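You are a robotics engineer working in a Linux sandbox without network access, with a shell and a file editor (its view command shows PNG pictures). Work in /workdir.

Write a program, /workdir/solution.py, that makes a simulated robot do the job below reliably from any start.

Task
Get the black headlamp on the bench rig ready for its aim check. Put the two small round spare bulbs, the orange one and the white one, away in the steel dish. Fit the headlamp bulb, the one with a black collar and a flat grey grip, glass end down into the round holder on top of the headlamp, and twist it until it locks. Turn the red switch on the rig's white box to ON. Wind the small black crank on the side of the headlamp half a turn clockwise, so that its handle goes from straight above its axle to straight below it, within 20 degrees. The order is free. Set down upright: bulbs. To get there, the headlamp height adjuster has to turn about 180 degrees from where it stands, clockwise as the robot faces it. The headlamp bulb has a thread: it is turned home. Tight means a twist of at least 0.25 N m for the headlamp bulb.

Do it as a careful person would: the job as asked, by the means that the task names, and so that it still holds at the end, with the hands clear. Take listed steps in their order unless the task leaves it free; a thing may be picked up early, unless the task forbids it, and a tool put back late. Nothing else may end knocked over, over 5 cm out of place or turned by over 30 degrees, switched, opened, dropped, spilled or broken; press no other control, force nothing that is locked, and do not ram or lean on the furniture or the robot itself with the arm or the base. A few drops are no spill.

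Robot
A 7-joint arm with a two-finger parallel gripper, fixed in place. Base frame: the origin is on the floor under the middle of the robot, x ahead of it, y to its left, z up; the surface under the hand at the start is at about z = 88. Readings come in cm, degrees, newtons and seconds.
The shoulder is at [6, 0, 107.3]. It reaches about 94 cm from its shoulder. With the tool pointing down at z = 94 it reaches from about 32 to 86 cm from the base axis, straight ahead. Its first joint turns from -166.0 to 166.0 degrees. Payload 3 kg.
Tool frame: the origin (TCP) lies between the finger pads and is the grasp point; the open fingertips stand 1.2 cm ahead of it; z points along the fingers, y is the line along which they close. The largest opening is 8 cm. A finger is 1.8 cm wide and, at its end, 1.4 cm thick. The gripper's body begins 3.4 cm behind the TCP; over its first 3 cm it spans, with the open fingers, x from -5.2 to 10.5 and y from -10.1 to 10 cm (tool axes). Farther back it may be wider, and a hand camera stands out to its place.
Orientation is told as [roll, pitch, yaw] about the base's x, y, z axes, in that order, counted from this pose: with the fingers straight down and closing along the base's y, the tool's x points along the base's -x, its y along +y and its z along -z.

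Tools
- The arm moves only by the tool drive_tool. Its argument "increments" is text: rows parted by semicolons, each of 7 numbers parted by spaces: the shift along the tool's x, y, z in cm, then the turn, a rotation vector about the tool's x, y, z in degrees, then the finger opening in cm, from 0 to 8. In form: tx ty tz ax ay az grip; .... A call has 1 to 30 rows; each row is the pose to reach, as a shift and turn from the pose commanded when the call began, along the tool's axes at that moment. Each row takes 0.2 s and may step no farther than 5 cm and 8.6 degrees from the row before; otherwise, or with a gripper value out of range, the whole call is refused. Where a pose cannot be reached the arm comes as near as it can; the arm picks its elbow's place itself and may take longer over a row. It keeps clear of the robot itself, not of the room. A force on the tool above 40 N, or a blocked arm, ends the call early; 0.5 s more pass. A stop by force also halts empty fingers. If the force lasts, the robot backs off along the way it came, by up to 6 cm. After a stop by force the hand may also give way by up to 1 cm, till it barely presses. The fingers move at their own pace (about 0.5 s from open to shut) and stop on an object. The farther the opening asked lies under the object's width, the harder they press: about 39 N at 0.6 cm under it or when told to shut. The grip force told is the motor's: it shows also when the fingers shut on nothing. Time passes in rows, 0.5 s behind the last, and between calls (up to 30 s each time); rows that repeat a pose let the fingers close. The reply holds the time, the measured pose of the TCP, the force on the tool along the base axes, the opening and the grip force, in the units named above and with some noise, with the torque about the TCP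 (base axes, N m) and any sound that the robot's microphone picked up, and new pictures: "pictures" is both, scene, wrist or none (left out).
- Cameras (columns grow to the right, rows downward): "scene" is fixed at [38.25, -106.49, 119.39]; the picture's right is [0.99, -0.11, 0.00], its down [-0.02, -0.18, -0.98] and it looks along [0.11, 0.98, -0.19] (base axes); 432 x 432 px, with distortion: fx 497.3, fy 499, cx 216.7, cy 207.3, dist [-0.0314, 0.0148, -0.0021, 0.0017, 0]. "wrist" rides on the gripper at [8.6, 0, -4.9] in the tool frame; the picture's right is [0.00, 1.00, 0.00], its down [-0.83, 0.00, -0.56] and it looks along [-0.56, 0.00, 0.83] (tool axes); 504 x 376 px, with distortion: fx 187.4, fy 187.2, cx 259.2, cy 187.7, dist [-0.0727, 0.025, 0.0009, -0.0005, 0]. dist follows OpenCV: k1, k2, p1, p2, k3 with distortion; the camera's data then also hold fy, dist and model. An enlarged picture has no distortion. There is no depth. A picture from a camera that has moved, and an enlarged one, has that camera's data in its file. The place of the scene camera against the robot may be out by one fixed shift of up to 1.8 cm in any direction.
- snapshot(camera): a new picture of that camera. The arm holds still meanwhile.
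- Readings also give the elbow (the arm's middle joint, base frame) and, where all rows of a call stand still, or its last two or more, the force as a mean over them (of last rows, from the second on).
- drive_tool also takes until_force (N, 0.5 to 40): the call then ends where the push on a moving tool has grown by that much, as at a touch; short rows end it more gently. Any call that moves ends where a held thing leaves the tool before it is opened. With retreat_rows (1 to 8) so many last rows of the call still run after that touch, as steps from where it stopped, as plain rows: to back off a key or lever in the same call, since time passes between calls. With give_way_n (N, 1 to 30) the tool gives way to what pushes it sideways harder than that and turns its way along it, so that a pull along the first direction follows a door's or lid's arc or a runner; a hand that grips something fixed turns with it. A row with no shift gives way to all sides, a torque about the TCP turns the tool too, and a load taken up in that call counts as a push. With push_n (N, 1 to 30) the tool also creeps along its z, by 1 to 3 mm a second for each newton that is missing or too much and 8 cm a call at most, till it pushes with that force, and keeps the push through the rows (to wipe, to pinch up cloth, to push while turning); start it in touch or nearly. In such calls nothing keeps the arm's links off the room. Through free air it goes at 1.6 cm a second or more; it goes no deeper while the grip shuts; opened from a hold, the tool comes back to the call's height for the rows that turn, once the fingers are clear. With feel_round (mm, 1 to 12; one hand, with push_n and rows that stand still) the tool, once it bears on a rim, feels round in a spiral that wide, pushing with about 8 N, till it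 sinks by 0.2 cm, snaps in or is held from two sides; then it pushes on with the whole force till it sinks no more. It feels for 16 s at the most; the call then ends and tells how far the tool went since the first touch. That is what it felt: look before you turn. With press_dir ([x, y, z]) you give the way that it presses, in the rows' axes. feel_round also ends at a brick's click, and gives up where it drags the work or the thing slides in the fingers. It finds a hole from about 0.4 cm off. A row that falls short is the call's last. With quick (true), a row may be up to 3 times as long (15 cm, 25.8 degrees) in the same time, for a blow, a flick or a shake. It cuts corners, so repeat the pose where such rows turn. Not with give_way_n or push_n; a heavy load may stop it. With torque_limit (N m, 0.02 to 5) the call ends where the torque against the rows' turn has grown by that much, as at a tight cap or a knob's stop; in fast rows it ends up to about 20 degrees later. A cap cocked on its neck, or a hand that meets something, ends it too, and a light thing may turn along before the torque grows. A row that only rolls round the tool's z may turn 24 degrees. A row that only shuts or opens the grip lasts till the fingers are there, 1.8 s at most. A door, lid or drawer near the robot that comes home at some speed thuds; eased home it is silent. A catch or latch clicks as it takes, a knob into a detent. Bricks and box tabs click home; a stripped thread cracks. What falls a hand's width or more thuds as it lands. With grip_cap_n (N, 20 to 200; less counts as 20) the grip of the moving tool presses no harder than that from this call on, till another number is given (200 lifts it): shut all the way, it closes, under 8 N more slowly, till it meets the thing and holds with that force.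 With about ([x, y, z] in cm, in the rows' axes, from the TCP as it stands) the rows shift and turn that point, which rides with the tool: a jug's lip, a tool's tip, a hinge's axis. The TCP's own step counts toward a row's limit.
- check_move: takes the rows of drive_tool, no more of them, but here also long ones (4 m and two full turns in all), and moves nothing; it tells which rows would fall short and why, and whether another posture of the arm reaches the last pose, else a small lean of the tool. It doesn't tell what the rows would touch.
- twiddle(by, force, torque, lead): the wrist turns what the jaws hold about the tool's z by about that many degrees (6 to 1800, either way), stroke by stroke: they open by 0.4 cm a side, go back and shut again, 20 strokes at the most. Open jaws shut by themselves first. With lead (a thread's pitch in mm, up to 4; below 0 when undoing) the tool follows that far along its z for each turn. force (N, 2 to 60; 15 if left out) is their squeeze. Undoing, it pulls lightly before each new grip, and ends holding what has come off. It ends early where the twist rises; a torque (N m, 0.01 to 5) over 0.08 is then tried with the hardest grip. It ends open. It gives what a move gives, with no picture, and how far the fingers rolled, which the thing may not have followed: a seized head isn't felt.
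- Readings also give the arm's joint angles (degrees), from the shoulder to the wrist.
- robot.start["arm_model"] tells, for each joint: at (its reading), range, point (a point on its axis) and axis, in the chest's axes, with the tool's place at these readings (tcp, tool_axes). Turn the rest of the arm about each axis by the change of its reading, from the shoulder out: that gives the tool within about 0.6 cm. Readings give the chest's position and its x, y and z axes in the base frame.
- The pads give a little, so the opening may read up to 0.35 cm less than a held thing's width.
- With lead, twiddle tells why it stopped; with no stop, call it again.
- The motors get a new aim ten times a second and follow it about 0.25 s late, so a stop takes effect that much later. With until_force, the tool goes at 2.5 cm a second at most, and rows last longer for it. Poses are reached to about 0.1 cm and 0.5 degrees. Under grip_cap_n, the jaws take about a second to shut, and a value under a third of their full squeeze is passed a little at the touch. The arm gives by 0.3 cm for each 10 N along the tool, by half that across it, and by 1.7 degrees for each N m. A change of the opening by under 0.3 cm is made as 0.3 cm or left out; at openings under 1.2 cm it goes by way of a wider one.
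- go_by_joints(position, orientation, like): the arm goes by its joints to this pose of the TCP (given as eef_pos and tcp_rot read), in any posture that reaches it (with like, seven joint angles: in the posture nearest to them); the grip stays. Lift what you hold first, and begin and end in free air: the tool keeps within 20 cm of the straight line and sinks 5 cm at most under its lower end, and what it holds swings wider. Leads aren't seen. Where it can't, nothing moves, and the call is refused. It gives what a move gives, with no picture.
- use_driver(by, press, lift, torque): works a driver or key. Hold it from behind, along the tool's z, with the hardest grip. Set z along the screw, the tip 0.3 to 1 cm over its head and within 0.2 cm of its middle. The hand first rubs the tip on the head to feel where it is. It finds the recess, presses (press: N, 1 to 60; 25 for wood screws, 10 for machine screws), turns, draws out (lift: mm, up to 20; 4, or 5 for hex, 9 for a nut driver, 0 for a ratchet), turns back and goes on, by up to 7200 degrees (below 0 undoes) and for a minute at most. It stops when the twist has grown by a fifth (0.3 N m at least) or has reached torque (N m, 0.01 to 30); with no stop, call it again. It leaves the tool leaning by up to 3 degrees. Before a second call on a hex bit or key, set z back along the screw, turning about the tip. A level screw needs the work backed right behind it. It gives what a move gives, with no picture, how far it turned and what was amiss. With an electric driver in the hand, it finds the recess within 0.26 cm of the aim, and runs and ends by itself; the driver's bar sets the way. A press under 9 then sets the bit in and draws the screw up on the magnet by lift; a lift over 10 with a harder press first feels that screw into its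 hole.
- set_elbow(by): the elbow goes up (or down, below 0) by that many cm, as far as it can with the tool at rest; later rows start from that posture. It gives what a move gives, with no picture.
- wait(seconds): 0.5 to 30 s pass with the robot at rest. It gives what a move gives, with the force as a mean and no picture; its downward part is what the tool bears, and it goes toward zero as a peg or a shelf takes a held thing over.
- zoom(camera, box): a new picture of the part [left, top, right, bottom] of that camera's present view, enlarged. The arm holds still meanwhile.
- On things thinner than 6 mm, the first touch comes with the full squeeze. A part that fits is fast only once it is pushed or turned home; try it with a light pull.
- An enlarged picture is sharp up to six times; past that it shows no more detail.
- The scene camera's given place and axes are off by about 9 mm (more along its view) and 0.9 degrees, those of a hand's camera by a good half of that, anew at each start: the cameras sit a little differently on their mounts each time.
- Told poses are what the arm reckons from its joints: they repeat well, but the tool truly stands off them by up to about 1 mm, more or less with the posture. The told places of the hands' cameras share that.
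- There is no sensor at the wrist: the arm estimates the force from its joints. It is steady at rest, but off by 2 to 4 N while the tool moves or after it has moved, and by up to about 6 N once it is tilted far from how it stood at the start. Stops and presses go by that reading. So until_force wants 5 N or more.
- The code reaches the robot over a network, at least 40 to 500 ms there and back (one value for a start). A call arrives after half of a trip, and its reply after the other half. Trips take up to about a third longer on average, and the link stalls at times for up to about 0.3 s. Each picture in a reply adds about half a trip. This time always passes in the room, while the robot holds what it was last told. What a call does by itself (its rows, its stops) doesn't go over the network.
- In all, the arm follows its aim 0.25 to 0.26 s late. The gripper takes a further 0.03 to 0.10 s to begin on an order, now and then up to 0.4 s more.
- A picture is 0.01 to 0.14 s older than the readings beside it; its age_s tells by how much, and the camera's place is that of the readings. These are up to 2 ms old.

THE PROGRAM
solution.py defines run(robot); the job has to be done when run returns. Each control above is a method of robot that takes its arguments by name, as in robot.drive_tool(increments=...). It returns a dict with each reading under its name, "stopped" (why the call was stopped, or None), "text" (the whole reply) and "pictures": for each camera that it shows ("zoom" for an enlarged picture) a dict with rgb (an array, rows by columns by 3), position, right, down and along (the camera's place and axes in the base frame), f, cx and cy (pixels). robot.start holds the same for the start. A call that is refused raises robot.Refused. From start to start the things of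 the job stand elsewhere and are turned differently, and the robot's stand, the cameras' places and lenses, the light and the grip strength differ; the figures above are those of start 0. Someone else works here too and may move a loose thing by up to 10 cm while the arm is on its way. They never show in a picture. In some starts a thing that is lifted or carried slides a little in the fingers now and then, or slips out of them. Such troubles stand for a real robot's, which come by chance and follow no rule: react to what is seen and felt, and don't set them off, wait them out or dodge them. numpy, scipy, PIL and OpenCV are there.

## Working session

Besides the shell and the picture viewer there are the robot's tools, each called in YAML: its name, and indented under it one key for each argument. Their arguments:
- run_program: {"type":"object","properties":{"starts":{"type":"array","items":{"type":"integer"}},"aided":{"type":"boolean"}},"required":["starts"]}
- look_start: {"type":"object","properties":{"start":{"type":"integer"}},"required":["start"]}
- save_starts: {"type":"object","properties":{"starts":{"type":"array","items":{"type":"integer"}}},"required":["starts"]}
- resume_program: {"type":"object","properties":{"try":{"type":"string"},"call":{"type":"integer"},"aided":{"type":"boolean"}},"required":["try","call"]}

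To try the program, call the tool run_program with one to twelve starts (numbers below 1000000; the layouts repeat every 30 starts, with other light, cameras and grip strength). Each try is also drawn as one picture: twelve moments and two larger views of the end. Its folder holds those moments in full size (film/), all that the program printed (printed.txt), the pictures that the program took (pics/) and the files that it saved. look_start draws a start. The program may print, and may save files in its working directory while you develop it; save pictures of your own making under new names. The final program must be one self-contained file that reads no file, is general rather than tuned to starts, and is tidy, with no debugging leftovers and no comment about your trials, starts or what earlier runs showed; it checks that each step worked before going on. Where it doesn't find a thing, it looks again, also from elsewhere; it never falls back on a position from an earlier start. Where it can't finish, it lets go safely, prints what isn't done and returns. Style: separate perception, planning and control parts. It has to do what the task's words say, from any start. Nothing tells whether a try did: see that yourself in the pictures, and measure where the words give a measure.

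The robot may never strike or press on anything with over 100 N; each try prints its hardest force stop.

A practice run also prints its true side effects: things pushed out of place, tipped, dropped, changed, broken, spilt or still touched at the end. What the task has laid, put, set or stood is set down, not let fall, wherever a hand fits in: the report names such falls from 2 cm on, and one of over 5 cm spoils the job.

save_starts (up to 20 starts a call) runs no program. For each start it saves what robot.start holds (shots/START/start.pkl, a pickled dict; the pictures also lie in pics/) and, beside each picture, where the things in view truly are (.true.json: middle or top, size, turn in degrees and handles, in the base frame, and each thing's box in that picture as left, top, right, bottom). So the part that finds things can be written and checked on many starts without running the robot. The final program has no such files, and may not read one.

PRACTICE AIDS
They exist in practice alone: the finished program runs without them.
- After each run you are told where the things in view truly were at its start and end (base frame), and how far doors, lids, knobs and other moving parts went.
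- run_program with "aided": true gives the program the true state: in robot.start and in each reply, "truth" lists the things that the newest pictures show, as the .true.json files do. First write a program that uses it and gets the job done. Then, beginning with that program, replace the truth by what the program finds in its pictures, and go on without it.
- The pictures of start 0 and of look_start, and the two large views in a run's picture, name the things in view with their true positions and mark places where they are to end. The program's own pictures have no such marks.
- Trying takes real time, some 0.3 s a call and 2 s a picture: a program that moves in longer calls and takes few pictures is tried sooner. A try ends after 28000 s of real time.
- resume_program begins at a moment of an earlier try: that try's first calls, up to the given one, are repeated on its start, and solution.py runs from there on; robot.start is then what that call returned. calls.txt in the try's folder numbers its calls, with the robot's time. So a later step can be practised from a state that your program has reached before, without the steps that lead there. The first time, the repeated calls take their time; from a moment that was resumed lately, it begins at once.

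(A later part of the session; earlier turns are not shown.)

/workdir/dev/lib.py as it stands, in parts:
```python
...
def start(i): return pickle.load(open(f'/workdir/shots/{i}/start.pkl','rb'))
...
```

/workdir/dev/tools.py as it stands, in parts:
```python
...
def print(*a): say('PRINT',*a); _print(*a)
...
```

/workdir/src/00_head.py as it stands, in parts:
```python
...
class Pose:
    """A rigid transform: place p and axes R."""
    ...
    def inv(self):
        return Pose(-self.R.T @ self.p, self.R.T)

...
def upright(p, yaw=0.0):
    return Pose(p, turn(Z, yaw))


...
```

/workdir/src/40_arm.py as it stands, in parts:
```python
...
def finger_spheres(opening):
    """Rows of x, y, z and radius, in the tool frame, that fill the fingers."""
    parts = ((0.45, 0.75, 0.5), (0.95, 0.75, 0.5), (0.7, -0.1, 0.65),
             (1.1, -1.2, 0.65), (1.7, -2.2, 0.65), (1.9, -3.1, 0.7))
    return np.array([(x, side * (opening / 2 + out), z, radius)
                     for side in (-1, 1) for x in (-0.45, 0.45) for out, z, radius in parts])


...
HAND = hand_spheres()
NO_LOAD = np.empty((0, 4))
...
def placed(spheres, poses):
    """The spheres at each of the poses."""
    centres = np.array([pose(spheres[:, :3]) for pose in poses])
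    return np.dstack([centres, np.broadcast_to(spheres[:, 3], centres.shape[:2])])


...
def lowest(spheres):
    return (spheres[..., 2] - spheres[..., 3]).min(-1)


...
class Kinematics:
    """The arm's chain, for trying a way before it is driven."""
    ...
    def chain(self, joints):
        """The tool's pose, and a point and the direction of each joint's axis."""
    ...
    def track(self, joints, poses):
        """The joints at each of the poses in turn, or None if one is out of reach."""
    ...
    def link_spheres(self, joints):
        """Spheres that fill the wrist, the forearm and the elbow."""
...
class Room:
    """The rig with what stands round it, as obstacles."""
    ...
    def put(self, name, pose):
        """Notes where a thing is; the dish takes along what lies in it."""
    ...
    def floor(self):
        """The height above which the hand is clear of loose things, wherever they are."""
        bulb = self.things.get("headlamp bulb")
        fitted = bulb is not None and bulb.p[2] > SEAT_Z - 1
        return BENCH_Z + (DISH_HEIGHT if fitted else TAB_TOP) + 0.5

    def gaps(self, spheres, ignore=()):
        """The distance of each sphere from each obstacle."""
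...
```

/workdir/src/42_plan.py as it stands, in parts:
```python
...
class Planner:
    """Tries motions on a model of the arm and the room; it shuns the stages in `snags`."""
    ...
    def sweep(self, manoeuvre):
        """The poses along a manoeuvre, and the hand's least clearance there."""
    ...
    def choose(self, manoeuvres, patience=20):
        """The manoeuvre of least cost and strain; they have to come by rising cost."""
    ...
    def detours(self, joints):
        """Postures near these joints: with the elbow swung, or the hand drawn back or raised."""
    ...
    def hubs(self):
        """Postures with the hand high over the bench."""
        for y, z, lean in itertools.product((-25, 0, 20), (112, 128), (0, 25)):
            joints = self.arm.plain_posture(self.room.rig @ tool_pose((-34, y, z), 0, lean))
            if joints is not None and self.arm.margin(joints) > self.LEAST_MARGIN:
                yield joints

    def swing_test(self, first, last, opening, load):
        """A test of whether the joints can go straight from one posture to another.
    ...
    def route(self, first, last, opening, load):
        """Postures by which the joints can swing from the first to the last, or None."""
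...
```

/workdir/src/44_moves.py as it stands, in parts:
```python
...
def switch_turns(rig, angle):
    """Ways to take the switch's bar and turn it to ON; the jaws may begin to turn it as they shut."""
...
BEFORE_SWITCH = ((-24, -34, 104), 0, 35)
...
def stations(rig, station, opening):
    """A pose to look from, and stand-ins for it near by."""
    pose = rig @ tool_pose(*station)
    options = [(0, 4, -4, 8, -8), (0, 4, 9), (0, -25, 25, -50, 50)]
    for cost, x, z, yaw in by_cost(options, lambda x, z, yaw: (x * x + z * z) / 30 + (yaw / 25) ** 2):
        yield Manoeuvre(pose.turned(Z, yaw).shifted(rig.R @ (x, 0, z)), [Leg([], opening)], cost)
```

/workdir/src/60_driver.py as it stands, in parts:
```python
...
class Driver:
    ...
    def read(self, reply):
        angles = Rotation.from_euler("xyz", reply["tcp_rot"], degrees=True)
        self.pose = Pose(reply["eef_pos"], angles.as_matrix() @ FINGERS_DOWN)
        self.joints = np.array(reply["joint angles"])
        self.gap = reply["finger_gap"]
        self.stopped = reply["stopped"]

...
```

run_program:
  starts: [120,121,125,137,145,127,81,73,62,69]
  aided: true

```text
start 120: the program ran to its end; ended at 292 s after 191 calls; force stops 0; side effects: none; picture: runs/032_start120/film.png
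truly, at the start (base frame, cm): indicator bulb middle [35.2, 2.7, 89.2], turned 111.0 degrees; steel parts dish middle [48.9, -34.2, 90.1], turned -159.0 degrees; brake light bulb middle [64.3, -1.9, 89.2], turned 85.0 degrees; headlamp bulb holder middle [82.0, -15.0, 106.4], turned 90.0 degrees; headlamp rig switch middle [66.7, -49.0, 96.0], turned to 0.0 degrees (shut 0.0, open 90.0); headlamp height adjuster middle [65.6, -16.0, 101.3], turned to -0.0 degrees (shut 0.0, open 360.0); belt tension knob middle [61.7, 19.0, 106.0], turned to -0.0 degrees (shut 0.0, open 90.0)
truly, at the end (base frame, cm): indicator bulb middle [49.0, -31.2, 90.6], turned -92.0 degrees; steel parts dish middle [48.9, -34.2, 90.1], turned -159.0 degrees; brake light bulb middle [49.0, -37.4, 90.6], turned 88.0 degrees; headlamp bulb holder middle [82.0, -15.0, 106.4], turned 90.0 degrees; headlamp rig switch middle [66.7, -49.0, 96.0], turned to 90.0 degrees (shut 0.0, open 90.0); headlamp height adjuster middle [65.6, -15.9, 96.7], turned to 181.0 degrees (shut 0.0, open 360.0); headlamp bulb middle [82.0, -15.0, 108.4], turned 137.0 degrees; headlamp reflector middle [79.3, -24.4, 99.0], turned to 0.2 degrees (shut 0.0, open 360.0)
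truly, parts that move: headlamp rig switch turns from 0 (shut) to 90 (open) degrees: 0 at the start, 0 to 90 on the way, 90 at the end; headlamp height adjuster turns from 0 (shut) to 360 (open) degrees: -0 at the start, -0.1 to 181 on the way, 181 at the end; belt tension knob turns from 0 (shut) to 90 (open) degrees: -0 at the start, -0 to -0 on the way, -0 at the end; alternator load dial turns from 0 (shut) to 120 (open) degrees: 0 at the start, 0 to 0 on the way, 0 at the end; headlamp reflector turns from 0 (shut) to 360 (open) degrees: -0 at the start, -0 to 0.2 on the way, 0.2 at the end; pulley drawer slides from 0 (shut) to 400 (open) mm: 0 at the start, 0 to 0 on the way, 0 at the end; alternator rig switch turns from 0 (shut) to 90 (open) degrees: 0 at the start, 0 to 0 on the way, 0 at the end; rig alternator pulley turns from 0 (shut) to 360 (open) degrees: 0 at the start, 0 to 0 on the way, 0 at the end
The headlamp is ready for its aim check.
tilts {'o': 0, 'w': 0, 'd': 0, 'h': 0}

start 121: the program ran to its end; ended at 366 s after 216 calls; force stops 0; side effects: none; picture: runs/032_start121/film.png
truly, at the start (base frame, cm): indicator bulb middle [40.9, 39.0, 89.2], turned -50.0 degrees; steel parts dish middle [45.1, 22.5, 90.1], turned 0.0 degrees; brake light bulb middle [32.8, 59.4, 89.2], turned 20.0 degrees; headlamp bulb holder middle [50.9, 58.0, 106.4], turned 135.0 degrees; headlamp rig switch middle [64.1, 23.1, 96.0], turned to 0.0 degrees (shut 0.0, open 90.0); headlamp height adjuster middle [40.0, 45.7, 101.3], turned to -0.0 degrees (shut 0.0, open 360.0); headlamp bulb middle [31.8, 31.8, 91.1], turned -45.0 degrees
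truly, at the end (base frame, cm): indicator bulb middle [45.2, 25.6, 90.6], turned -96.0 degrees; steel parts dish middle [45.1, 22.5, 90.1], turned 0.0 degrees; brake light bulb middle [44.6, 20.8, 90.6], turned -165.0 degrees; headlamp bulb holder middle [50.9, 58.0, 106.4], turned 135.0 degrees; headlamp rig switch middle [64.1, 23.1, 96.0], turned to 90.0 degrees (shut 0.0, open 90.0); headlamp height adjuster middle [40.0, 45.7, 96.7], turned to 180.1 degrees (shut 0.0, open 360.0); headlamp bulb middle [50.9, 58.0, 108.4], turned -176.0 degrees; headlamp reflector middle [55.6, 49.4, 99.0], turned to 0.2 degrees (shut 0.0, open 360.0)
truly, parts that move: headlamp rig switch turns from 0 (shut) to 90 (open) degrees: 0 at the start, 0 to 90 on the way, 90 at the end; headlamp height adjuster turns from 0 (shut) to 360 (open) degrees: -0 at the start, -1.2 to 180.1 on the way, 180.1 at the end; headlamp reflector turns from 0 (shut) to 360 (open) degrees: -0 at the start, -0 to 0.2 on the way, 0.2 at the end; alternator load dial turns from 0 (shut) to 120 (open) degrees: 0 at the start, 0 to 0 on the way, 0 at the end; belt tension knob turns from 0 (shut) to 90 (open) degrees: -0 at the start, -0 to -0 on the way, -0 at the end; alternator rig switch turns from 0 (shut) to 90 (open) degrees: 0 at the start, 0 to 0 on the way, 0 at the end; belt guard turns from 0 (shut) to 100 (open) degrees: 0 at the start, 0 to 0 on the way, 0 at the end; rig alternator pulley turns from 0 (shut) to 360 (open) degrees: 0 at the start, 0 to 0 on the way, 0 at the end
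The headlamp is ready for its aim check.
tilts {'o': 0, 'w': 0, 'd': 0, 'h': 0}

start 125: the program ran to its end; ended at 433 s after 230 calls; force stops 0; side effects: none; picture: runs/032_start125/film.png
truly, at the start (base frame, cm): indicator bulb middle [31.8, 69.3, 89.2], turned -168.0 degrees; steel parts dish middle [32.7, 17.7, 90.1], turned 88.0 degrees; brake light bulb middle [53.6, 66.5, 89.2], turned 101.0 degrees; headlamp bulb holder middle [72.0, 50.0, 106.4], turned 90.0 degrees; headlamp rig switch middle [56.7, 16.0, 96.0], turned to 0.0 degrees (shut 0.0, open 90.0); headlamp height adjuster middle [55.6, 49.0, 101.3], turned to -0.0 degrees (shut 0.0, open 360.0); battery load tester load 10 s button middle [57.2, -13.0, 98.0], slid to -0.0 (shut 0.0, open 0.6); battery load tester red lead middle [41.4, -9.8, 88.5]
truly, at the end (base frame, cm): indicator bulb middle [35.3, 19.2, 90.6], turned -151.0 degrees; steel parts dish middle [32.7, 17.7, 90.1], turned 89.0 degrees; brake light bulb middle [30.8, 16.6, 90.6], turned -107.0 degrees; headlamp bulb holder middle [72.0, 50.0, 106.4], turned 90.0 degrees; headlamp rig switch middle [56.7, 16.0, 96.0], turned to 90.0 degrees (shut 0.0, open 90.0); headlamp height adjuster middle [55.6, 49.0, 96.7], turned to 180.8 degrees (shut 0.0, open 360.0); headlamp bulb middle [72.0, 50.0, 108.4], turned 161.0 degrees; headlamp reflector middle [69.3, 40.6, 99.0], turned to 0.2 degrees (shut 0.0, open 360.0)
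truly, parts that move: headlamp rig switch turns from 0 (shut) to 90 (open) degrees: 0 at the start, 0 to 90 on the way, 90 at the end; headlamp height adjuster turns from 0 (shut) to 360 (open) degrees: -0 at the start, -0 to 180.8 on the way, 180.8 at the end; battery load tester load 10 s button slides from 0 (shut) to 6 (open) mm: -0 at the start, -0 to -0 on the way, -0 at the end; headlamp reflector turns from 0 (shut) to 360 (open) degrees: -0 at the start, -0 to 0.2 on the way, 0.2 at the end; alternator load dial turns from 0 (shut) to 120 (open) degrees: 0 at the start, 0 to 0 on the way, 0 at the end; pulley drawer slides from 0 (shut) to 400 (open) mm: 0 at the start, 0 to 0 on the way, 0 at the end; belt tension knob turns from 0 (shut) to 90 (open) degrees: -0 at the start, -0 to -0 on the way, -0 at the end; alternator rig switch turns from 0 (shut) to 90 (open) degrees: 0 at the start, 0 to 0 on the way, 0 at the end
Trying to turn the switch to ON: there is no clear way to look.
Trying to turn the switch to ON: there is no clear way to look.
Trying to turn the switch to ON: there is no clear way to look.
The headlamp is ready for its aim check.
tilts {'o': 0, 'w': 0, 'd': 0, 'h': 0}

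start 137: the program ran to its end; ended at 346 s after 193 calls; force stops 0; side effects: none; picture: runs/032_start137/film.png
truly, at the start (base frame, cm): indicator bulb middle [49.1, 20.9, 89.2], turned -66.0 degrees; steel parts dish middle [61.2, -21.3, 90.1], turned 163.0 degrees; brake light bulb middle [70.5, 18.9, 89.2], turned -48.0 degrees; headlamp bulb holder middle [87.0, 5.0, 106.4], turned 90.0 degrees; headlamp rig switch middle [71.7, -29.0, 96.0], turned to 0.0 degrees (shut 0.0, open 90.0); headlamp height adjuster middle [70.6, 4.0, 101.3], turned to -0.0 degrees (shut 0.0, open 360.0); headlamp bulb middle [55.0, 0.0, 91.1], turned -90.0 degrees
truly, at the end (base frame, cm): indicator bulb middle [64.1, -21.2, 90.6], turned 179.0 degrees; steel parts dish middle [61.2, -21.3, 90.1], turned 163.0 degrees; brake light bulb middle [59.0, -22.2, 90.6], turned -107.0 degrees; headlamp bulb holder middle [87.0, 5.0, 106.4], turned 90.0 degrees; headlamp rig switch middle [71.7, -29.0, 96.0], turned to 90.0 degrees (shut 0.0, open 90.0); headlamp height adjuster middle [70.6, 4.0, 96.7], turned to 180.5 degrees (shut 0.0, open 360.0); headlamp bulb middle [87.0, 5.0, 108.4], turned 143.0 degrees; headlamp reflector middle [84.3, -4.4, 99.0], turned to 0.2 degrees (shut 0.0, open 360.0)
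truly, parts that move: headlamp rig switch turns from 0 (shut) to 90 (open) degrees: 0 at the start, 0 to 90 on the way, 90 at the end; headlamp height adjuster turns from 0 (shut) to 360 (open) degrees: -0 at the start, -1 to 180.5 on the way, 180.5 at the end; headlamp reflector turns from 0 (shut) to 360 (open) degrees: -0 at the start, -0 to 0.2 on the way, 0.2 at the end; battery load tester load 10 s button slides from 0 (shut) to 6 (open) mm: -0 at the start, -0 to -0 on the way, -0 at the end; pulley drawer slides from 0 (shut) to 400 (open) mm: 0 at the start, 0 to 0 on the way, 0 at the end; alternator load dial turns from 0 (shut) to 120 (open) degrees: 0 at the start, 0 to 0 on the way, 0 at the end; belt tension knob turns from 0 (shut) to 90 (open) degrees: -0 at the start, -0 to -0 on the way, -0 at the end; alternator rig switch turns from 0 (shut) to 90 (open) degrees: 0 at the start, 0 to 0 on the way, 0 at the end
The headlamp is ready for its aim check.
tilts {'o': 0, 'w': 0, 'd': 0, 'h': 0}

start 145: the program ran to its end; ended at 387 s after 219 calls; force stops 0; side effects: none; picture: runs/032_start145/film.png
truly, at the start (base frame, cm): indicator bulb middle [21.6, 33.7, 89.2], turned 139.0 degrees; steel parts dish middle [67.5, 0.6, 90.1], turned -42.0 degrees; brake light bulb middle [50.0, 54.9, 89.2], turned -36.0 degrees; headlamp bulb holder middle [65.1, 50.9, 106.4], turned 135.0 degrees; headlamp rig switch middle [78.3, 16.0, 96.0], turned to 0.0 degrees (shut 0.0, open 90.0); headlamp height adjuster middle [54.2, 38.6, 101.3], turned to -0.0 degrees (shut 0.0, open 360.0)
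truly, at the end (base frame, cm): indicator bulb middle [64.7, -0.7, 90.6], turned 28.0 degrees; steel parts dish middle [67.5, 0.6, 90.1], turned -42.0 degrees; brake light bulb middle [70.2, 2.2, 90.6], turned -151.0 degrees; headlamp bulb holder middle [65.1, 50.9, 106.4], turned 135.0 degrees; headlamp rig switch middle [78.3, 16.1, 96.0], turned to 90.0 degrees (shut 0.0, open 90.0); headlamp height adjuster middle [54.2, 38.6, 96.7], turned to 180.2 degrees (shut 0.0, open 360.0); headlamp bulb middle [65.1, 50.9, 108.4], turned -178.0 degrees; headlamp reflector middle [69.8, 42.3, 99.0], turned to 0.2 degrees (shut 0.0, open 360.0)
truly, parts that move: headlamp rig switch turns from 0 (shut) to 90 (open) degrees: 0 at the start, 0 to 90 on the way, 90 at the end; headlamp height adjuster turns from 0 (shut) to 360 (open) degrees: -0 at the start, -0 to 180.2 on the way, 180.2 at the end; headlamp reflector turns from 0 (shut) to 360 (open) degrees: -0 at the start, -0 to 0.2 on the way, 0.2 at the end; battery load tester load 10 s button slides from 0 (shut) to 6 (open) mm: -0 at the start, -0 to -0 on the way, -0 at the end; pulley drawer slides from 0 (shut) to 400 (open) mm: 0 at the start, 0 to 0 on the way, 0 at the end; alternator load dial turns from 0 (shut) to 120 (open) degrees: 0 at the start, 0 to 0 on the way, 0 at the end; belt tension knob turns from 0 (shut) to 90 (open) degrees: -0 at the start, -0 to -0 on the way, -0 at the end; alternator rig switch turns from 0 (shut) to 90 (open) degrees: 0 at the start, 0 to 0 on the way, 0 at the end
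The headlamp is ready for its aim check.
tilts {'o': 0, 'w': 0, 'd': 0, 'h': 0}

start 127: the program ran to its end; ended at 329 s after 171 calls; force stops 0; side effects: none; picture: runs/032_start127/film.png
truly, at the start (base frame, cm): indicator bulb middle [27.4, 31.0, 89.2], turned 95.0 degrees; steel parts dish middle [64.6, 5.0, 90.1], turned -106.0 degrees; brake light bulb middle [49.9, 60.4, 89.2], turned -136.0 degrees; headlamp bulb holder middle [68.6, 54.4, 106.4], turned 135.0 degrees; headlamp rig switch middle [81.8, 19.6, 96.0], turned to 0.0 degrees (shut 0.0, open 90.0); headlamp height adjuster middle [57.7, 42.1, 101.3], turned to -0.0 degrees (shut 0.0, open 360.0); headlamp bulb middle [49.5, 28.3, 91.1], turned -45.0 degrees; belt tension knob middle [30.2, 64.1, 106.0], turned to -0.0 degrees (shut 0.0, open 90.0); alternator load dial middle [36.9, 57.4, 97.0], turned to 0.0 degrees (shut 0.0, open 120.0); alternator rig switch middle [30.2, 64.1, 97.0], turned to 0.0 degrees (shut 0.0, open 90.0)
truly, at the end (base frame, cm): indicator bulb middle [61.9, 6.7, 90.6], turned -31.0 degrees; steel parts dish middle [64.6, 5.0, 90.1], turned -106.0 degrees; brake light bulb middle [49.9, 60.4, 89.2], turned -136.0 degrees; headlamp bulb holder middle [68.6, 54.4, 106.4], turned 135.0 degrees; headlamp rig switch middle [81.8, 19.6, 96.0], turned to 90.0 degrees (shut 0.0, open 90.0); headlamp height adjuster middle [57.7, 42.1, 96.7], turned to 180.2 degrees (shut 0.0, open 360.0); headlamp bulb middle [68.6, 54.4, 108.4], turned 178.0 degrees; headlamp reflector middle [73.3, 45.9, 99.0], turned to 0.2 degrees (shut 0.0, open 360.0)
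truly, parts that move: headlamp rig switch turns from 0 (shut) to 90 (open) degrees: 0 at the start, 0 to 90 on the way, 90 at the end; headlamp height adjuster turns from 0 (shut) to 360 (open) degrees: -0 at the start, -0.1 to 180.2 on the way, 180.2 at the end; belt tension knob turns from 0 (shut) to 90 (open) degrees: -0 at the start, -0 to -0 on the way, -0 at the end; alternator load dial turns from 0 (shut) to 120 (open) degrees: 0 at the start, 0 to 0 on the way, 0 at the end; alternator rig switch turns from 0 (shut) to 90 (open) degrees: 0 at the start, 0 to 0 on the way, 0 at the end; headlamp reflector turns from 0 (shut) to 360 (open) degrees: -0 at the start, -0 to 0.2 on the way, 0.2 at the end; battery load tester load 10 s button slides from 0 (shut) to 6 (open) mm: -0 at the start, -0 to -0 on the way, -0 at the end; pulley drawer slides from 0 (shut) to 400 (open) mm: 0 at the start, 0 to 0 on the way, 0 at the end
Trying to put the orange bulb away: the fingers missed the orange bulb.
Trying to put the white bulb away: the hand has no room to draw the white bulb out.
Trying to put the white bulb away: the hand has no room to draw the white bulb out.
Trying to put the white bulb away: the hand has no room to draw the white bulb out.
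Trying to put the white bulb away: the hand has no room to draw the white bulb out.
Trying to put the white bulb away: the hand has no room to draw the white bulb out.
Trying to put the white bulb away: the hand has no room to draw the white bulb out.
Trying to put the white bulb away: the hand has no room to draw the white bulb out.
Trying to put the white bulb away: the hand has no room to draw the white bulb out.
Trying to put the white bulb away: the hand has no room to draw the white bulb out.
Not done: put the white bulb away.
tilts {'o': 0, 'w': 0, 'd': 0, 'h': 0}

start 81: the program ran to its end; ended at 330 s after 187 calls; force stops 0; side effects: none; picture: runs/032_start81/film.png
truly, at the start (base frame, cm): indicator bulb middle [42.3, 47.1, 89.2], turned -172.0 degrees; steel parts dish middle [42.8, 13.9, 90.1], turned -162.0 degrees; brake light bulb middle [27.7, 46.7, 89.2], turned 31.0 degrees; headlamp bulb holder middle [58.0, 58.0, 106.4], turned 135.0 degrees; headlamp rig switch middle [71.2, 23.1, 96.0], turned to 0.0 degrees (shut 0.0, open 90.0); headlamp height adjuster middle [47.1, 45.7, 101.3], turned to -0.0 degrees (shut 0.0, open 360.0); headlamp bulb middle [38.9, 31.8, 91.1], turned -45.0 degrees
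truly, at the end (base frame, cm): indicator bulb middle [40.0, 14.2, 90.6], turned -4.0 degrees; steel parts dish middle [42.8, 13.9, 90.1], turned -162.0 degrees; brake light bulb middle [45.9, 14.0, 90.6], turned 179.0 degrees; headlamp bulb holder middle [58.0, 58.0, 106.4], turned 135.0 degrees; headlamp rig switch middle [71.2, 23.1, 96.0], turned to 90.0 degrees (shut 0.0, open 90.0); headlamp height adjuster middle [47.1, 45.7, 96.7], turned to 180.1 degrees (shut 0.0, open 360.0); headlamp bulb middle [58.0, 58.0, 108.4], turned -175.0 degrees; headlamp reflector middle [62.7, 49.4, 99.0], turned to 0.2 degrees (shut 0.0, open 360.0)
truly, parts that move: headlamp rig switch turns from 0 (shut) to 90 (open) degrees: 0 at the start, 0 to 90 on the way, 90 at the end; headlamp height adjuster turns from 0 (shut) to 360 (open) degrees: -0 at the start, -0.5 to 180.1 on the way, 180.1 at the end; headlamp reflector turns from 0 (shut) to 360 (open) degrees: -0 at the start, -0 to 0.2 on the way, 0.2 at the end; battery load tester load 10 s button slides from 0 (shut) to 6 (open) mm: -0 at the start, -0 to -0 on the way, -0 at the end; alternator load dial turns from 0 (shut) to 120 (open) degrees: 0 at the start, 0 to 0 on the way, 0 at the end; belt tension knob turns from 0 (shut) to 90 (open) degrees: -0 at the start, -0 to -0 on the way, -0 at the end; alternator rig switch turns from 0 (shut) to 90 (open) degrees: 0 at the start, 0 to 0 on the way, 0 at the end; rig alternator pulley turns from 0 (shut) to 360 (open) degrees: 0 at the start, 0 to 0 on the way, 0 at the end
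The headlamp is ready for its aim check.
tilts {'o': 0, 'w': 0, 'd': 0, 'h': 0}

start 73: the program ran to its end; ended at 395 s after 243 calls; force stops 0; side effects: none; picture: runs/032_start73/film.png
truly, at the start (base frame, cm): indicator bulb middle [53.2, 17.0, 89.2], turned -96.0 degrees; steel parts dish middle [61.7, 6.1, 90.1], turned 156.0 degrees; brake light bulb middle [32.0, 21.4, 89.2], turned -86.0 degrees; headlamp bulb holder middle [65.1, 43.8, 106.4], turned 135.0 degrees; headlamp rig switch middle [78.3, 9.0, 96.0], turned to 0.0 degrees (shut 0.0, open 90.0); headlamp height adjuster middle [54.2, 31.5, 101.3], turned to -0.0 degrees (shut 0.0, open 360.0)
truly, at the end (base frame, cm): indicator bulb middle [64.7, 6.0, 90.6], turned 179.0 degrees; steel parts dish middle [61.7, 6.1, 90.1], turned 156.0 degrees; brake light bulb middle [58.7, 6.1, 90.6], turned -2.0 degrees; headlamp bulb holder middle [65.1, 43.8, 106.4], turned 135.0 degrees; headlamp rig switch middle [78.3, 9.0, 96.0], turned to 90.0 degrees (shut 0.0, open 90.0); headlamp height adjuster middle [54.1, 31.5, 96.7], turned to 180.4 degrees (shut 0.0, open 360.0); headlamp bulb middle [65.1, 43.8, 108.4], turned -175.0 degrees; headlamp reflector middle [69.8, 35.3, 99.0], turned to 0.2 degrees (shut 0.0, open 360.0)
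truly, parts that move: headlamp rig switch turns from 0 (shut) to 90 (open) degrees: 0 at the start, 0 to 90 on the way, 90 at the end; headlamp height adjuster turns from 0 (shut) to 360 (open) degrees: -0 at the start, -0.3 to 180.4 on the way, 180.4 at the end; headlamp reflector turns from 0 (shut) to 360 (open) degrees: -0 at the start, -0 to 0.2 on the way, 0.2 at the end; battery load tester load 10 s button slides from 0 (shut) to 6 (open) mm: -0 at the start, -0 to -0 on the way, -0 at the end; pulley drawer slides from 0 (shut) to 400 (open) mm: 0 at the start, 0 to 0 on the way, 0 at the end; alternator load dial turns from 0 (shut) to 120 (open) degrees: 0 at the start, 0 to 0 on the way, 0 at the end; belt tension knob turns from 0 (shut) to 90 (open) degrees: -0 at the start, -0 to -0 on the way, -0 at the end; alternator rig switch turns from 0 (shut) to 90 (open) degrees: 0 at the start, 0 to 0 on the way, 0 at the end
Trying to fit the headlamp bulb: the headlamp bulb slipped out of the fingers.
The headlamp is ready for its aim check.
tilts {'o': 0, 'w': 0, 'd': 0, 'h': 0}

start 62: the program ran to its end; ended at 293 s after 189 calls; force stops 0; side effects: none; picture: runs/032_start62/film.png
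truly, at the start (base frame, cm): indicator bulb middle [35.1, 29.5, 89.2], turned -44.0 degrees; steel parts dish middle [53.6, 14.4, 90.1], turned 167.0 degrees; brake light bulb middle [15.6, 45.7, 89.2], turned 135.0 degrees; headlamp bulb holder middle [61.5, 54.4, 106.4], turned 135.0 degrees; headlamp rig switch middle [74.7, 19.6, 96.0], turned to 0.0 degrees (shut 0.0, open 90.0); headlamp height adjuster middle [50.6, 42.1, 101.3], turned to -0.0 degrees (shut 0.0, open 360.0); belt tension knob middle [23.1, 64.1, 106.0], turned to -0.0 degrees (shut 0.0, open 90.0); alternator load dial middle [29.8, 57.4, 97.0], turned to 0.0 degrees (shut 0.0, open 120.0); alternator rig switch middle [23.1, 64.1, 97.0], turned to 0.0 degrees (shut 0.0, open 90.0); headlamp bulb middle [42.4, 28.3, 91.1], turned -45.0 degrees
truly, at the end (base frame, cm): indicator bulb middle [56.3, 16.0, 90.6], turned -151.0 degrees; steel parts dish middle [53.6, 14.4, 90.1], turned 167.0 degrees; brake light bulb middle [51.0, 13.2, 90.6], turned 29.0 degrees; headlamp bulb holder middle [61.5, 54.4, 106.4], turned 135.0 degrees; headlamp rig switch middle [74.7, 19.6, 96.0], turned to 90.0 degrees (shut 0.0, open 90.0); headlamp height adjuster middle [50.6, 42.1, 96.7], turned to 179.9 degrees (shut 0.0, open 360.0); headlamp bulb middle [61.5, 54.4, 108.4], turned -175.0 degrees; headlamp reflector middle [66.2, 45.9, 99.0], turned to 0.2 degrees (shut 0.0, open 360.0)
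truly, parts that move: headlamp rig switch turns from 0 (shut) to 90 (open) degrees: 0 at the start, 0 to 90 on the way, 90 at the end; headlamp height adjuster turns from 0 (shut) to 360 (open) degrees: -0 at the start, -0 to 179.9 on the way, 179.9 at the end; belt tension knob turns from 0 (shut) to 90 (open) degrees: -0 at the start, -0 to -0 on the way, -0 at the end; alternator load dial turns from 0 (shut) to 120 (open) degrees: 0 at the start, 0 to 0 on the way, 0 at the end; alternator rig switch turns from 0 (shut) to 90 (open) degrees: 0 at the start, 0 to 0 on the way, 0 at the end; headlamp reflector turns from 0 (shut) to 360 (open) degrees: -0 at the start, -0 to 0.2 on the way, 0.2 at the end; battery load tester load 10 s button slides from 0 (shut) to 6 (open) mm: -0 at the start, -0 to -0 on the way, -0 at the end; rig alternator pulley turns from 0 (shut) to 360 (open) degrees: 0 at the start, 0 to 0 on the way, 0 at the end
The headlamp is ready for its aim check.
tilts {'o': 0, 'w': 0, 'd': 0, 'h': 0}

start 69: the program ran to its end; ended at 285 s after 192 calls; force stops 0; side effects: none; picture: runs/032_start69/film.png
truly, at the start (base frame, cm): indicator bulb middle [16.3, 40.9, 89.2], turned 5.0 degrees; steel parts dish middle [63.0, 17.9, 90.1], turned -66.0 degrees; brake light bulb middle [29.2, 50.1, 89.2], turned -169.0 degrees; headlamp bulb holder middle [65.1, 50.9, 106.4], turned 135.0 degrees; headlamp rig switch middle [78.3, 16.0, 96.0], turned to 0.0 degrees (shut 0.0, open 90.0); headlamp height adjuster middle [54.2, 38.6, 101.3], turned to -0.0 degrees (shut 0.0, open 360.0); headlamp bulb middle [46.0, 24.7, 91.1], turned -45.0 degrees; headlamp reflector middle [69.8, 42.3, 99.0], turned to -0.0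 degrees (shut 0.0, open 360.0); alternator load dial middle [33.4, 53.9, 97.0], turned to 0.0 degrees (shut 0.0, open 120.0)
truly, at the end (base frame, cm): indicator bulb middle [60.0, 17.7, 90.6], turned -2.0 degrees; steel parts dish middle [63.0, 17.9, 90.1], turned -66.0 degrees; brake light bulb middle [65.8, 18.0, 90.6], turned 179.0 degrees; headlamp bulb holder middle [65.1, 50.9, 106.4], turned 135.0 degrees; headlamp rig switch middle [78.3, 16.1, 96.0], turned to 90.0 degrees (shut 0.0, open 90.0); headlamp height adjuster middle [54.2, 38.6, 96.7], turned to 180.2 degrees (shut 0.0, open 360.0); headlamp bulb middle [65.1, 50.9, 108.4], turned -178.0 degrees; headlamp reflector middle [69.8, 42.3, 99.0], turned to 0.2 degrees (shut 0.0, open 360.0)
truly, parts that move: headlamp rig switch turns from 0 (shut) to 90 (open) degrees: 0 at the start, 0 to 90 on the way, 90 at the end; headlamp height adjuster turns from 0 (shut) to 360 (open) degrees: -0 at the start, -0 to 180.2 on the way, 180.2 at the end; headlamp reflector turns from 0 (shut) to 360 (open) degrees: -0 at the start, -0 to 0.2 on the way, 0.2 at the end; alternator load dial turns from 0 (shut) to 120 (open) degrees: 0 at the start, 0 to 0 on the way, 0 at the end; battery load tester load 10 s button slides from 0 (shut) to 6 (open) mm: -0 at the start, -0 to -0 on the way, -0 at the end; pulley drawer slides from 0 (shut) to 400 (open) mm: 0 at the start, 0 to 0 on the way, 0 at the end; belt tension knob turns from 0 (shut) to 90 (open) degrees: -0 at the start, -0 to -0 on the way, -0 at the end; alternator rig switch turns from 0 (shut) to 90 (open) degrees: 0 at the start, 0 to 0 on the way, 0 at the end
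The headlamp is ready for its aim check.
tilts {'o': 0, 'w': 0, 'd': 0, 'h': 0}
```

```bash
cd /workdir && grep -n "no clear way" runs/032_start125/out.txt | head; n=$(grep -n "no clear way" runs/032_start125/out.txt | head -1 | cut -d: -f1); sed -n "$((n-22)),$((n+10))p" runs/032_start125/out.txt | cut -c1-210 | sed 's/  */ /g'
```

```text
164:PRINT Trying to turn the switch to ON: there is no clear way to look.
165:PRINT Trying to turn the switch to ON: there is no clear way to look.
166:PRINT Trying to turn the switch to ON: there is no clear way to look.
132 253s put_away/set_down dr [-41.54 -34.59 91.07] az-114 l18 F [-2. 0. 2.] T [ 0.28 -0.23 0.07] g 2.38 18.5
133 255s put_away/set_down/release/set_fingers dr [-41.54 -34.59 91.07] az-114 l18 F [-2. 1. 1.] T [ 0.24 -0.22 0.09] g 3.46 0.1
134 256s put_away/set_down dr [-41.57 -34.65 94.77] az-114 l18 F [-0. 1. 0.] T [ 0.07 0.03 -0.21] g 3.46 0.0
135 259s put_away/lies_in_dish/search/look_down/go/begin/swing/swing go [-40.3 -33.65 97.71] az164 l12 F [ 0. 0. -1.] T [ 0.15 0.09 -0.09] g 3.46 0.1
136 262s put_away/lies_in_dish/search/look_down/go/begin/swing/swing go [-39.23 -33.04 100.76] az81 l6 F [-2. -0. -1.] T [ 0.32 -0.05 -0.12] g 3.46 0.0
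137 264s put_away/lies_in_dish/search/look_down/go/begin/swing/swing go [-38.24 -32.56 104. ] az0 l0 F [-1. -0. -2.] T [ 0.3 0.03 -0.34] g 3.46 0.2
 NOTE dish [-39.02 -32.36 88. ] 0 err [ 0.07 -0.25 0. ] -89 tilt 0 q ['d0.43', 'd0.43', 'd0.43']
 NOTE white bulb [-41.45 -34.69 90.62] -107 err [-0.01 0.07 0. ] 0 tilt 0 q ['w0.49', 'w0.49']
147 271s turn_switch/switch_angle/read_angle/close_up/go/begin/swing/swing go [-29.29 -34.33 104.01] az-4 l20 F [-0. -2. -1.] T [0.41 0.27 0.06] g 3.46 0.1
148 272s turn_switch/switch_angle/read_angle/close_up/go/begin/swing/swing go [-24.03 -33.96 103.96] az-0 l35 F [ 0. -1. -0.] T [0.24 0.16 0.02] g 3.46 0.0
 axle_angle [0.74, 0.74, 0.74, 0.26] -39.8656686378424
 plan ['turn_switch', 'begin'] c11.6 cl0.9
150 276s turn_switch/begin/swing/swing go [-22.38 -33.38 104.25] az-0 l37 F [ 1. -2. -0.] T [0.36 0.04 0.11] g 3.46 0.1
151 278s turn_switch/begin/swing/swing go [-20.93 -32.6 102.95] az-1 l41 F [ 0. -0. 1.] T [0.14 0.21 0.22] g 3.46 0.0
152 279s turn_switch/begin/swing/swing go [-19.74 -31.62 100.16] az-0 l45 F [ 1. -1. -1.] T [0.14 0.09 0.03] g 3.46 0.1
153 281s turn_switch/work/reach/set_fingers dr [-19.75 -31.61 100.16] az-0 l45 F [ 1. -1. -1.] T [0.13 0.07 0.02] g 3.99 0.0
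154 284s turn_switch/work/reach dr [-16.88 -33.61 96.61] az-0 l45 F [ 0. -1. 0.] T [ 0.14 0.19 -0.06] g 3.99 0.1
155 286s turn_switch/work/set_fingers dr [-16.89 -33.76 96.61] az-0 l45 F [ 0. -3. 0.] T [ 0.24 0.18 -0.03] g 1.09 17.0
156 287s turn_switch/work/set_fingers dr [-16.89 -33.76 96.61] az-0 l45 F [ 0. -4. 0.] T [ 0.22 0.31 -0.06] g 1.06 29.3
157 292s turn_switch/work dr [-16.94 -34.66 96.49] az-0 l57 F [ 0. -3. -1.] T [-0.06 0.24 -0.17] g 1.06 28.9 heard: click
158 294s turn_switch/work/set_fingers dr [-16.94 -34.66 96.49] az0 l57 F [ 0. 0. -2.] T [ 0.2 0.13 -0.22] g 3.96 0.0
159 296s turn_switch/work dr [-20.12 -37.79 99.5 ] az0 l57 F [-1. 0. -1.] T [ 0.16 -0.12 -0.26] g 3.96 0.0
PRINT Trying to turn the switch to ON: there is no clear way to look.
PRINT Trying to turn the switch to ON: there is no clear way to look.
PRINT Trying to turn the switch to ON: there is no clear way to look.
160 327s wind_crank/crank_angle/read_angle/close_up/go/begin/swing/swing go [-19.27 -37.06 107.16] az0 l57 F [-1. -1. -2.] T [ 0.33 0.09 -0.18] g 3.96 0.1
161 328s wind_crank/crank_angle/read_angle/close_up/go/begin/swing/swing go [-20.16 -37.74 115.53] az-0 l57 F [-1. -1. -1.] T [ 0.21 0.11 -0.03] g 3.96 0.0
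162 330s wind_crank/crank_angle/read_angle/close_up/go/begin/swing/swing go [-16.41 -31.78 116.61] az1 l50 F [-1. -2. -1.] T [ 0.39 0.05 -0.03] g 3.96 0.1
163 332s wind_crank/crank_angle/read_angle/close_up/go/begin/swing/swing go [-13.47 -25.48 116.45] az2 l41 F [-1. -2. 0.] T [ 0.39 -0.04 -0.12] g 3.96 0.0
164 333s wind_crank/crank_angle/read_angle/close_up/go/begin/swing/swing go [-11.57 -18.83 115.87] az3 l31 F [ 0. -2. -2.] T [ 0.46 -0.02 0.01] g 3.96 0.0
165 335s wind_crank/crank_angle/read_angle/close_up/go/begin/swing/swing go [-11.15 -12.12 115.75] az3 l22 F [-0. -2. -1.] T [ 0.34 -0.01 -0.07] g 3.96 0.0
166 336s wind_crank/crank_angle/read_angle/close_up/go/begin/swing/swing go [-12.5 -5.69 116.95] az3 l14 F [ 2. -0. -1.] T [0.21 0.35 0.1 ] g 3.96 0.1
 JOINTS off [ 1. -3. -3. 0. 4. -2. -2.] at [-17. 42. 81. 84. -48. 75. 62.] 0.06
```

```bash
cd /workdir && for s in 120 121 125 137 145 127 81 73 62 69; do echo "== $s: rakes $(grep -c 'rake ' runs/032_start$s/out.txt) $(grep -c 'stopped' runs/032_start$s/out.txt)"; done; n=$(grep -n "fingers missed" runs/032_start127/out.txt | head -1 | cut -d: -f1); sed -n "$((n-14)),$((n+10))p" runs/032_start127/out.txt | cut -c1-200 | sed 's/  */ /g'
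```

```text
== 120: rakes 0 2
== 121: rakes 4 1
== 125: rakes 4 1
== 137: rakes 0 2
== 145: rakes 8 2
== 127: rakes 0 2
== 81: rakes 0 2
== 73: rakes 0 3
== 62: rakes 0 2
== 69: rakes 0 2
 plan ['put_away', 'spare_flip_costs'] c2.3 cl1.0
 plan ['put_away', 'spare_flip_costs'] c2.3 cl1.0
 plan ['close_in', 'begin'] c1.3 cl2.4
71 137s put_away/pick_up/close_in/begin/swing/swing go [ -9.33 -0.43 115.84] az-34 l25 F [ 1. 3. -1.] T [-0.18 -0.07 -0.08] g 3.57 0.0
72 139s put_away/pick_up/close_in/begin/swing/swing go [-20.95 -0.89 115.04] az-16 l13 F [ 2. 3. -1.] T [-0.16 0.11 -0.04] g 3.57 0.1
73 140s put_away/pick_up/close_in/begin/swing/swing go [-33.99 0.05 112. ] az-0 l0 F [-0. -1. 0.] T [0.26 0.01 0.07] g 3.57 0.0
74 142s put_away/pick_up/close_in/begin/swing/swing go [-38.22 7.52 104.52] az26 l0 F [-1. 0. -1.] T [-0.06 -0.16 0.02] g 3.57 0.0
75 143s put_away/pick_up/close_in/begin/swing/swing go [-44.85 13.18 97.53] az52 l0 F [ 1. -1. -1.] T [0.06 0.08 0.1 ] g 3.57 0.0
 NOTE orange bulb [-44.92 13.31 89.22] 51 err [0.04 0.04 0. ] 1 tilt 0 q ['o0.56']
77 145s put_away/pick_up/take/reach/set_fingers dr [-44.84 13.19 97.54] az51 l0 F [-0. 1. -1.] T [-0.06 -0.01 0.1 ] g 3.98 0.0
78 149s put_away/pick_up/take/reach dr [-44.87 13.31 89.56] az51 l0 F [ 2. -0. -1.] T [0.02 0.3 0.14] g 3.98 0.0
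79 151s put_away/pick_up/take/set_fingers dr [-44.86 13.31 89.58] az51 l0 F [ 2. -0. -1.] T [0.01 0.31 0.14] g 0.0 28.4
80 153s put_away/pick_up/take/set_fingers dr [-44.86 13.31 89.58] az51 l0 F [ 2. -0. -1.] T [0.01 0.3 0.14] g 3.91 0.0
81 155s put_away/pick_up/take/back_out dr [-44.9 13.29 97.55] az51 l0 F [ 2. 1. -2.] T [-0.09 0.23 -0.03] g 3.91 0.0
PRINT Trying to put the orange bulb away: the fingers missed the orange bulb.
 plan ['put_away', 'spare_flip_costs'] c2.3 cl1.0
 plan ['put_away', 'spare_flip_costs'] c2.3 cl1.0
 plan ['close_in', 'begin'] c1.3 cl2.4
82 157s put_away/pick_up/close_in/begin/swing/swing go [-44.9 13.29 97.54] az51 l0 F [ 2. 1. -2.] T [-0.09 0.23 -0.02] g 3.91 0.1
 NOTE orange bulb [-42.95 6.92 89.22] 48 err [-0.01 0.01 0. ] 0 tilt 0 q ['o0.53']
 plan ['close_in', 'begin'] c1.2 cl2.4
86 160s put_away/pick_up/close_in/begin/swing/swing go [-42.92 6.89 97.52] az48 l0 F [-1. 2. 0.] T [-0.23 -0.1 0.03] g 3.91 0.1
 NOTE orange bulb [-42.93 7.01 89.22] 48 err [0.06 0.05 0. ] 1 tilt 0 q ['o0.58']
88 162s put_away/pick_up/take/reach/set_fingers dr [-42.92 6.94 97.52] az48 l0 F [-1. 2. 0.] T [-0.23 -0.11 0.03] g 3.91 0.0
89 166s put_away/pick_up/take/reach dr [-42.9 7.02 89.57] az48 l0 F [1. 0. 1.] T [-0.06 0.05 0.25] g 3.91 0.1
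```

```bash
cd /workdir && cat dev/lib.py | head -40; cat dev/k6.py | head -60; grep -n "^15[0-9]\b" runs/032_start125/calls.txt | cut -c1-330 | head -5
```

```text
import glob,pickle,json,sys,time
for f in sorted(glob.glob('/workdir/src/*.py')): exec(compile(open(f).read(),f,'exec'))
np.set_printoptions(precision=2,suppress=True,linewidth=170)
def true_things(i):
    T={}
    for c in ['scene','wrist']:
        for t in json.load(open(f'/workdir/shots/{i%30}/pics/000_{c}.true.json'))['things']: T[t['name']]=t
    return T
def true_rig(i):
    h=true_things(i)['headlamp bulb holder']; yaw=h['yaw']-90; R=turn(Z,yaw)
    b=R.T@np.array([*h['centre'][:2],0]); b=np.array([np.round(b[0]),np.round(b[1]),0])
    return Pose(R@b,R)
def start(i): return pickle.load(open(f'/workdir/shots/{i}/start.pkl','rb'))
def save(path,rgb,s=1):
    im=rgb[...,::-1] if rgb.ndim==3 else rgb
    cv2.imwrite(path,cv2.resize(np.ascontiguousarray(im),None,fx=s,fy=s,interpolation=cv2.INTER_CUBIC))
def grid_img(ims,cols):
    h=max(i.shape[0] for i in ims); w=max(i.shape[1] for i in ims); rows=(len(ims)+cols-1)//cols
    M=np.zeros((rows*h,cols*w,3),np.uint8)
    for k,i in enumerate(ims): M[(k//cols)*h:(k//cols)*h+i.shape[0],(k%cols)*w:(k%cols)*w+i.shape[1]]=i
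    return M
exec(open('/workdir/dev/lib.py').read())
for i in map(int,sys.argv[1:]):
    st=start(i); arm=Kinematics(st); rig=true_rig(i); room=Room(rig,arm.shoulder); pl=Planner(arm,room)
    print('layout',i,rig.p,round(heading(rig.R[:,0])))
    for x,y in ((-33,5),(-23,-10)):
        row=[]
        for yaw in range(0,360,45):
            P=rig@upright((x,y,89.96),yaw); room.put('fallen bulb',P); m=pl.choose(collar_grasps(rig,P)); room.remove('fallen bulb')
            if m is None: row.append('--'); continue
            held=m.legs[0].poses[-1].inv()@P; r=pl.choose(bench_rests(room,'fallen bulb',held))
            row.append('%.0f/%s'%(m.cost,r and ('%.0f'%r.cost+('S' if (r.legs[0].poses[0]@held).R[2,0]>.9 else 'L'))))
        print('  ',x,y,row)
150:150 276.3 s go_by_joints
151:151 277.8 s go_by_joints
152:152 279.3 s go_by_joints
153:153 280.6 s drive_tool
154:154 283.6 s drive_tool
```

```bash
cd /workdir && cat > dev/r1.py <<'EOF'
exec(open('/workdir/dev/lib.py').read())
L=pickle.load(open('/workdir/runs/032_start125/log.pkl','rb'))
e=[l for l in L if l['n']==149][0]; rig=Pose(*e['rig']); q0=np.array(e['joints'])
arm=Kinematics(start(5)); room=Room(rig,arm.shoulder); pl=Planner(arm,room)
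room.put('dish',rig@upright((-39,-32.4,88)))
room.put('headlamp bulb',rig@upright((0,0,105.3)))
m=pl.choose(switch_turns(rig,-39.87)); print(m.cost,m.joints,'from',q0)
poses,_=pl.sweep(m); tr=arm.track(m.joints,poses); q=tr[-1]; print('end',q,rig.inv()(arm.chain(q)[0].p))
g=pl.choose(stations(rig,BEFORE_SWITCH,4)); print('goal',g.joints)
ok=pl.swing_test(q,g.joints,4,NO_LOAD)
def why(a,b):
    parts=np.vstack([HAND,finger_spheres(4)]); T=np.linspace(a,b,12)
    S=placed(parts,[arm.chain(j)[0] for j in T]); Lk=np.array([arm.link_spheres(j) for j in T])
    f=lambda S:min((round(float(v.min()),1),k) for k,v in room.gaps(S).items())
    return f(S),f(Lk),round(lowest(S).min()-room.floor(),1)
print('at first',why(q,q),'at goal',why(g.joints,g.joints))
print('direct',ok(q,g.joints),why(q,g.joints))
H=list(pl.hubs()); print(len(H),'hubs')
for d in pl.detours(q): print(d.round(0),ok(q,d),'to goal',ok(d,g.joints),why(d,g.joints),'hubs',sum(ok(d,h) for h in H))
print('goal-hubs',sum(ok(g.joints,h) for h in H))
t=time.time(); print(pl.route(q,g.joints,4,NO_LOAD),time.time()-t)
EOF
python3 dev/r1.py
```

```text
11.559205828675548 [-44.49 -25.13  72.82 146.16 -38.24  26.95  53.71] from [  6.1 -25.3  14.3 160.6 -27.2  12.6  46.1]
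end [-89.23  38.62  85.68 161.55 -30.46 -19.58  31.45] [-19.77 -37.56  99.21]
goal [  5.59 -25.29  14.69 160.71 -27.5   12.21  46.24]
at first ((3.1, 'switch'), (7.2, 'robot'), np.float64(1.0)) at goal ((8.1, 'switch'), (8.2, 'mast head'), np.float64(9.9))
direct False ((-4.0, 'bench'), (5.2, 'dish'), np.float64(-8.7))
9 hubs
[-89.  39.  86. 162. -30. -20.  31.] True to goal False ((-4.0, 'bench'), (5.2, 'dish'), np.float64(-8.7)) hubs 0
[-87.  35.  81. 160. -44. -21.  44.] True to goal False ((-2.9, 'bench'), (5.3, 'dish'), np.float64(-7.6)) hubs 0
[-90.  42.  90. 163. -16. -19.  19.] True to goal False ((-4.8, 'bench'), (4.8, 'dish'), np.float64(-9.5)) hubs 0
[-84.  30.  76. 157. -56. -25.  57.] True to goal False ((-1.1, 'bench'), (5.9, 'dish'), np.float64(-5.8)) hubs 0
[-90.  45.  94. 163.  -1. -18.   6.] True to goal False ((-5.4, 'bench'), (4.8, 'dish'), np.float64(-10.1)) hubs 0
[-78.  23.  69. 155. -64. -30.  68.] True to goal False ((-0.3, 'dish'), (6.8, 'dish'), np.float64(-3.1)) hubs 0
[-90.  48.  97. 163.  13. -19.  -7.] True to goal False ((-5.7, 'bench'), (4.5, 'dish'), np.float64(-10.4)) hubs 0
[-89.  51. 100. 162.  28. -19. -20.] True to goal False ((-5.9, 'bench'), (4.1, 'dish'), np.float64(-10.6)) hubs 0
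[-87.  55. 102. 160.  42. -21. -33.] False to goal False ((-6.0, 'bench'), (4.0, 'dish'), np.float64(-10.7)) hubs 0
[-85.  60. 103. 157.  55. -24. -46.] False to goal False ((-6.1, 'bench'), (3.8, 'dish'), np.float64(-10.8)) hubs 0
[-82.  67. 103. 155.  64. -30. -59.] False to goal False ((-6.4, 'bench'), (3.4, 'dish'), np.float64(-11.1)) hubs 0
[-112.   47.   99.  167.  -37.   -8.   33.] True to goal False ((-6.9, 'bench'), (4.4, 'robot'), np.float64(-11.6)) hubs 0
[-138.   72.  111.  173.  -39.   21.   31.] False to goal False ((-11.0, 'bench'), (1.7, 'robot'), np.float64(-15.7)) hubs 0
[-103.   42.  102.  161.  -32.   -9.   38.] True to goal False ((-4.5, 'bench'), (5.8, 'dish'), np.float64(-9.2)) hubs 0
[-113.   50.  120.  156.  -30.    9.   44.] True to goal False ((-4.6, 'bench'), (6.1, 'robot'), np.float64(-9.3)) hubs 0
[-102.   36.   95.  172.  -33.  -23.   33.] True to goal False ((-5.3, 'bench'), (3.0, 'robot'), np.float64(-10.0)) hubs 0
[-110.   41.  105.  169.  -33.  -13.   38.] True to goal False ((-5.6, 'bench'), (4.5, 'robot'), np.float64(-10.3)) hubs 0
goal-hubs 9
None 11.584285736083984
```

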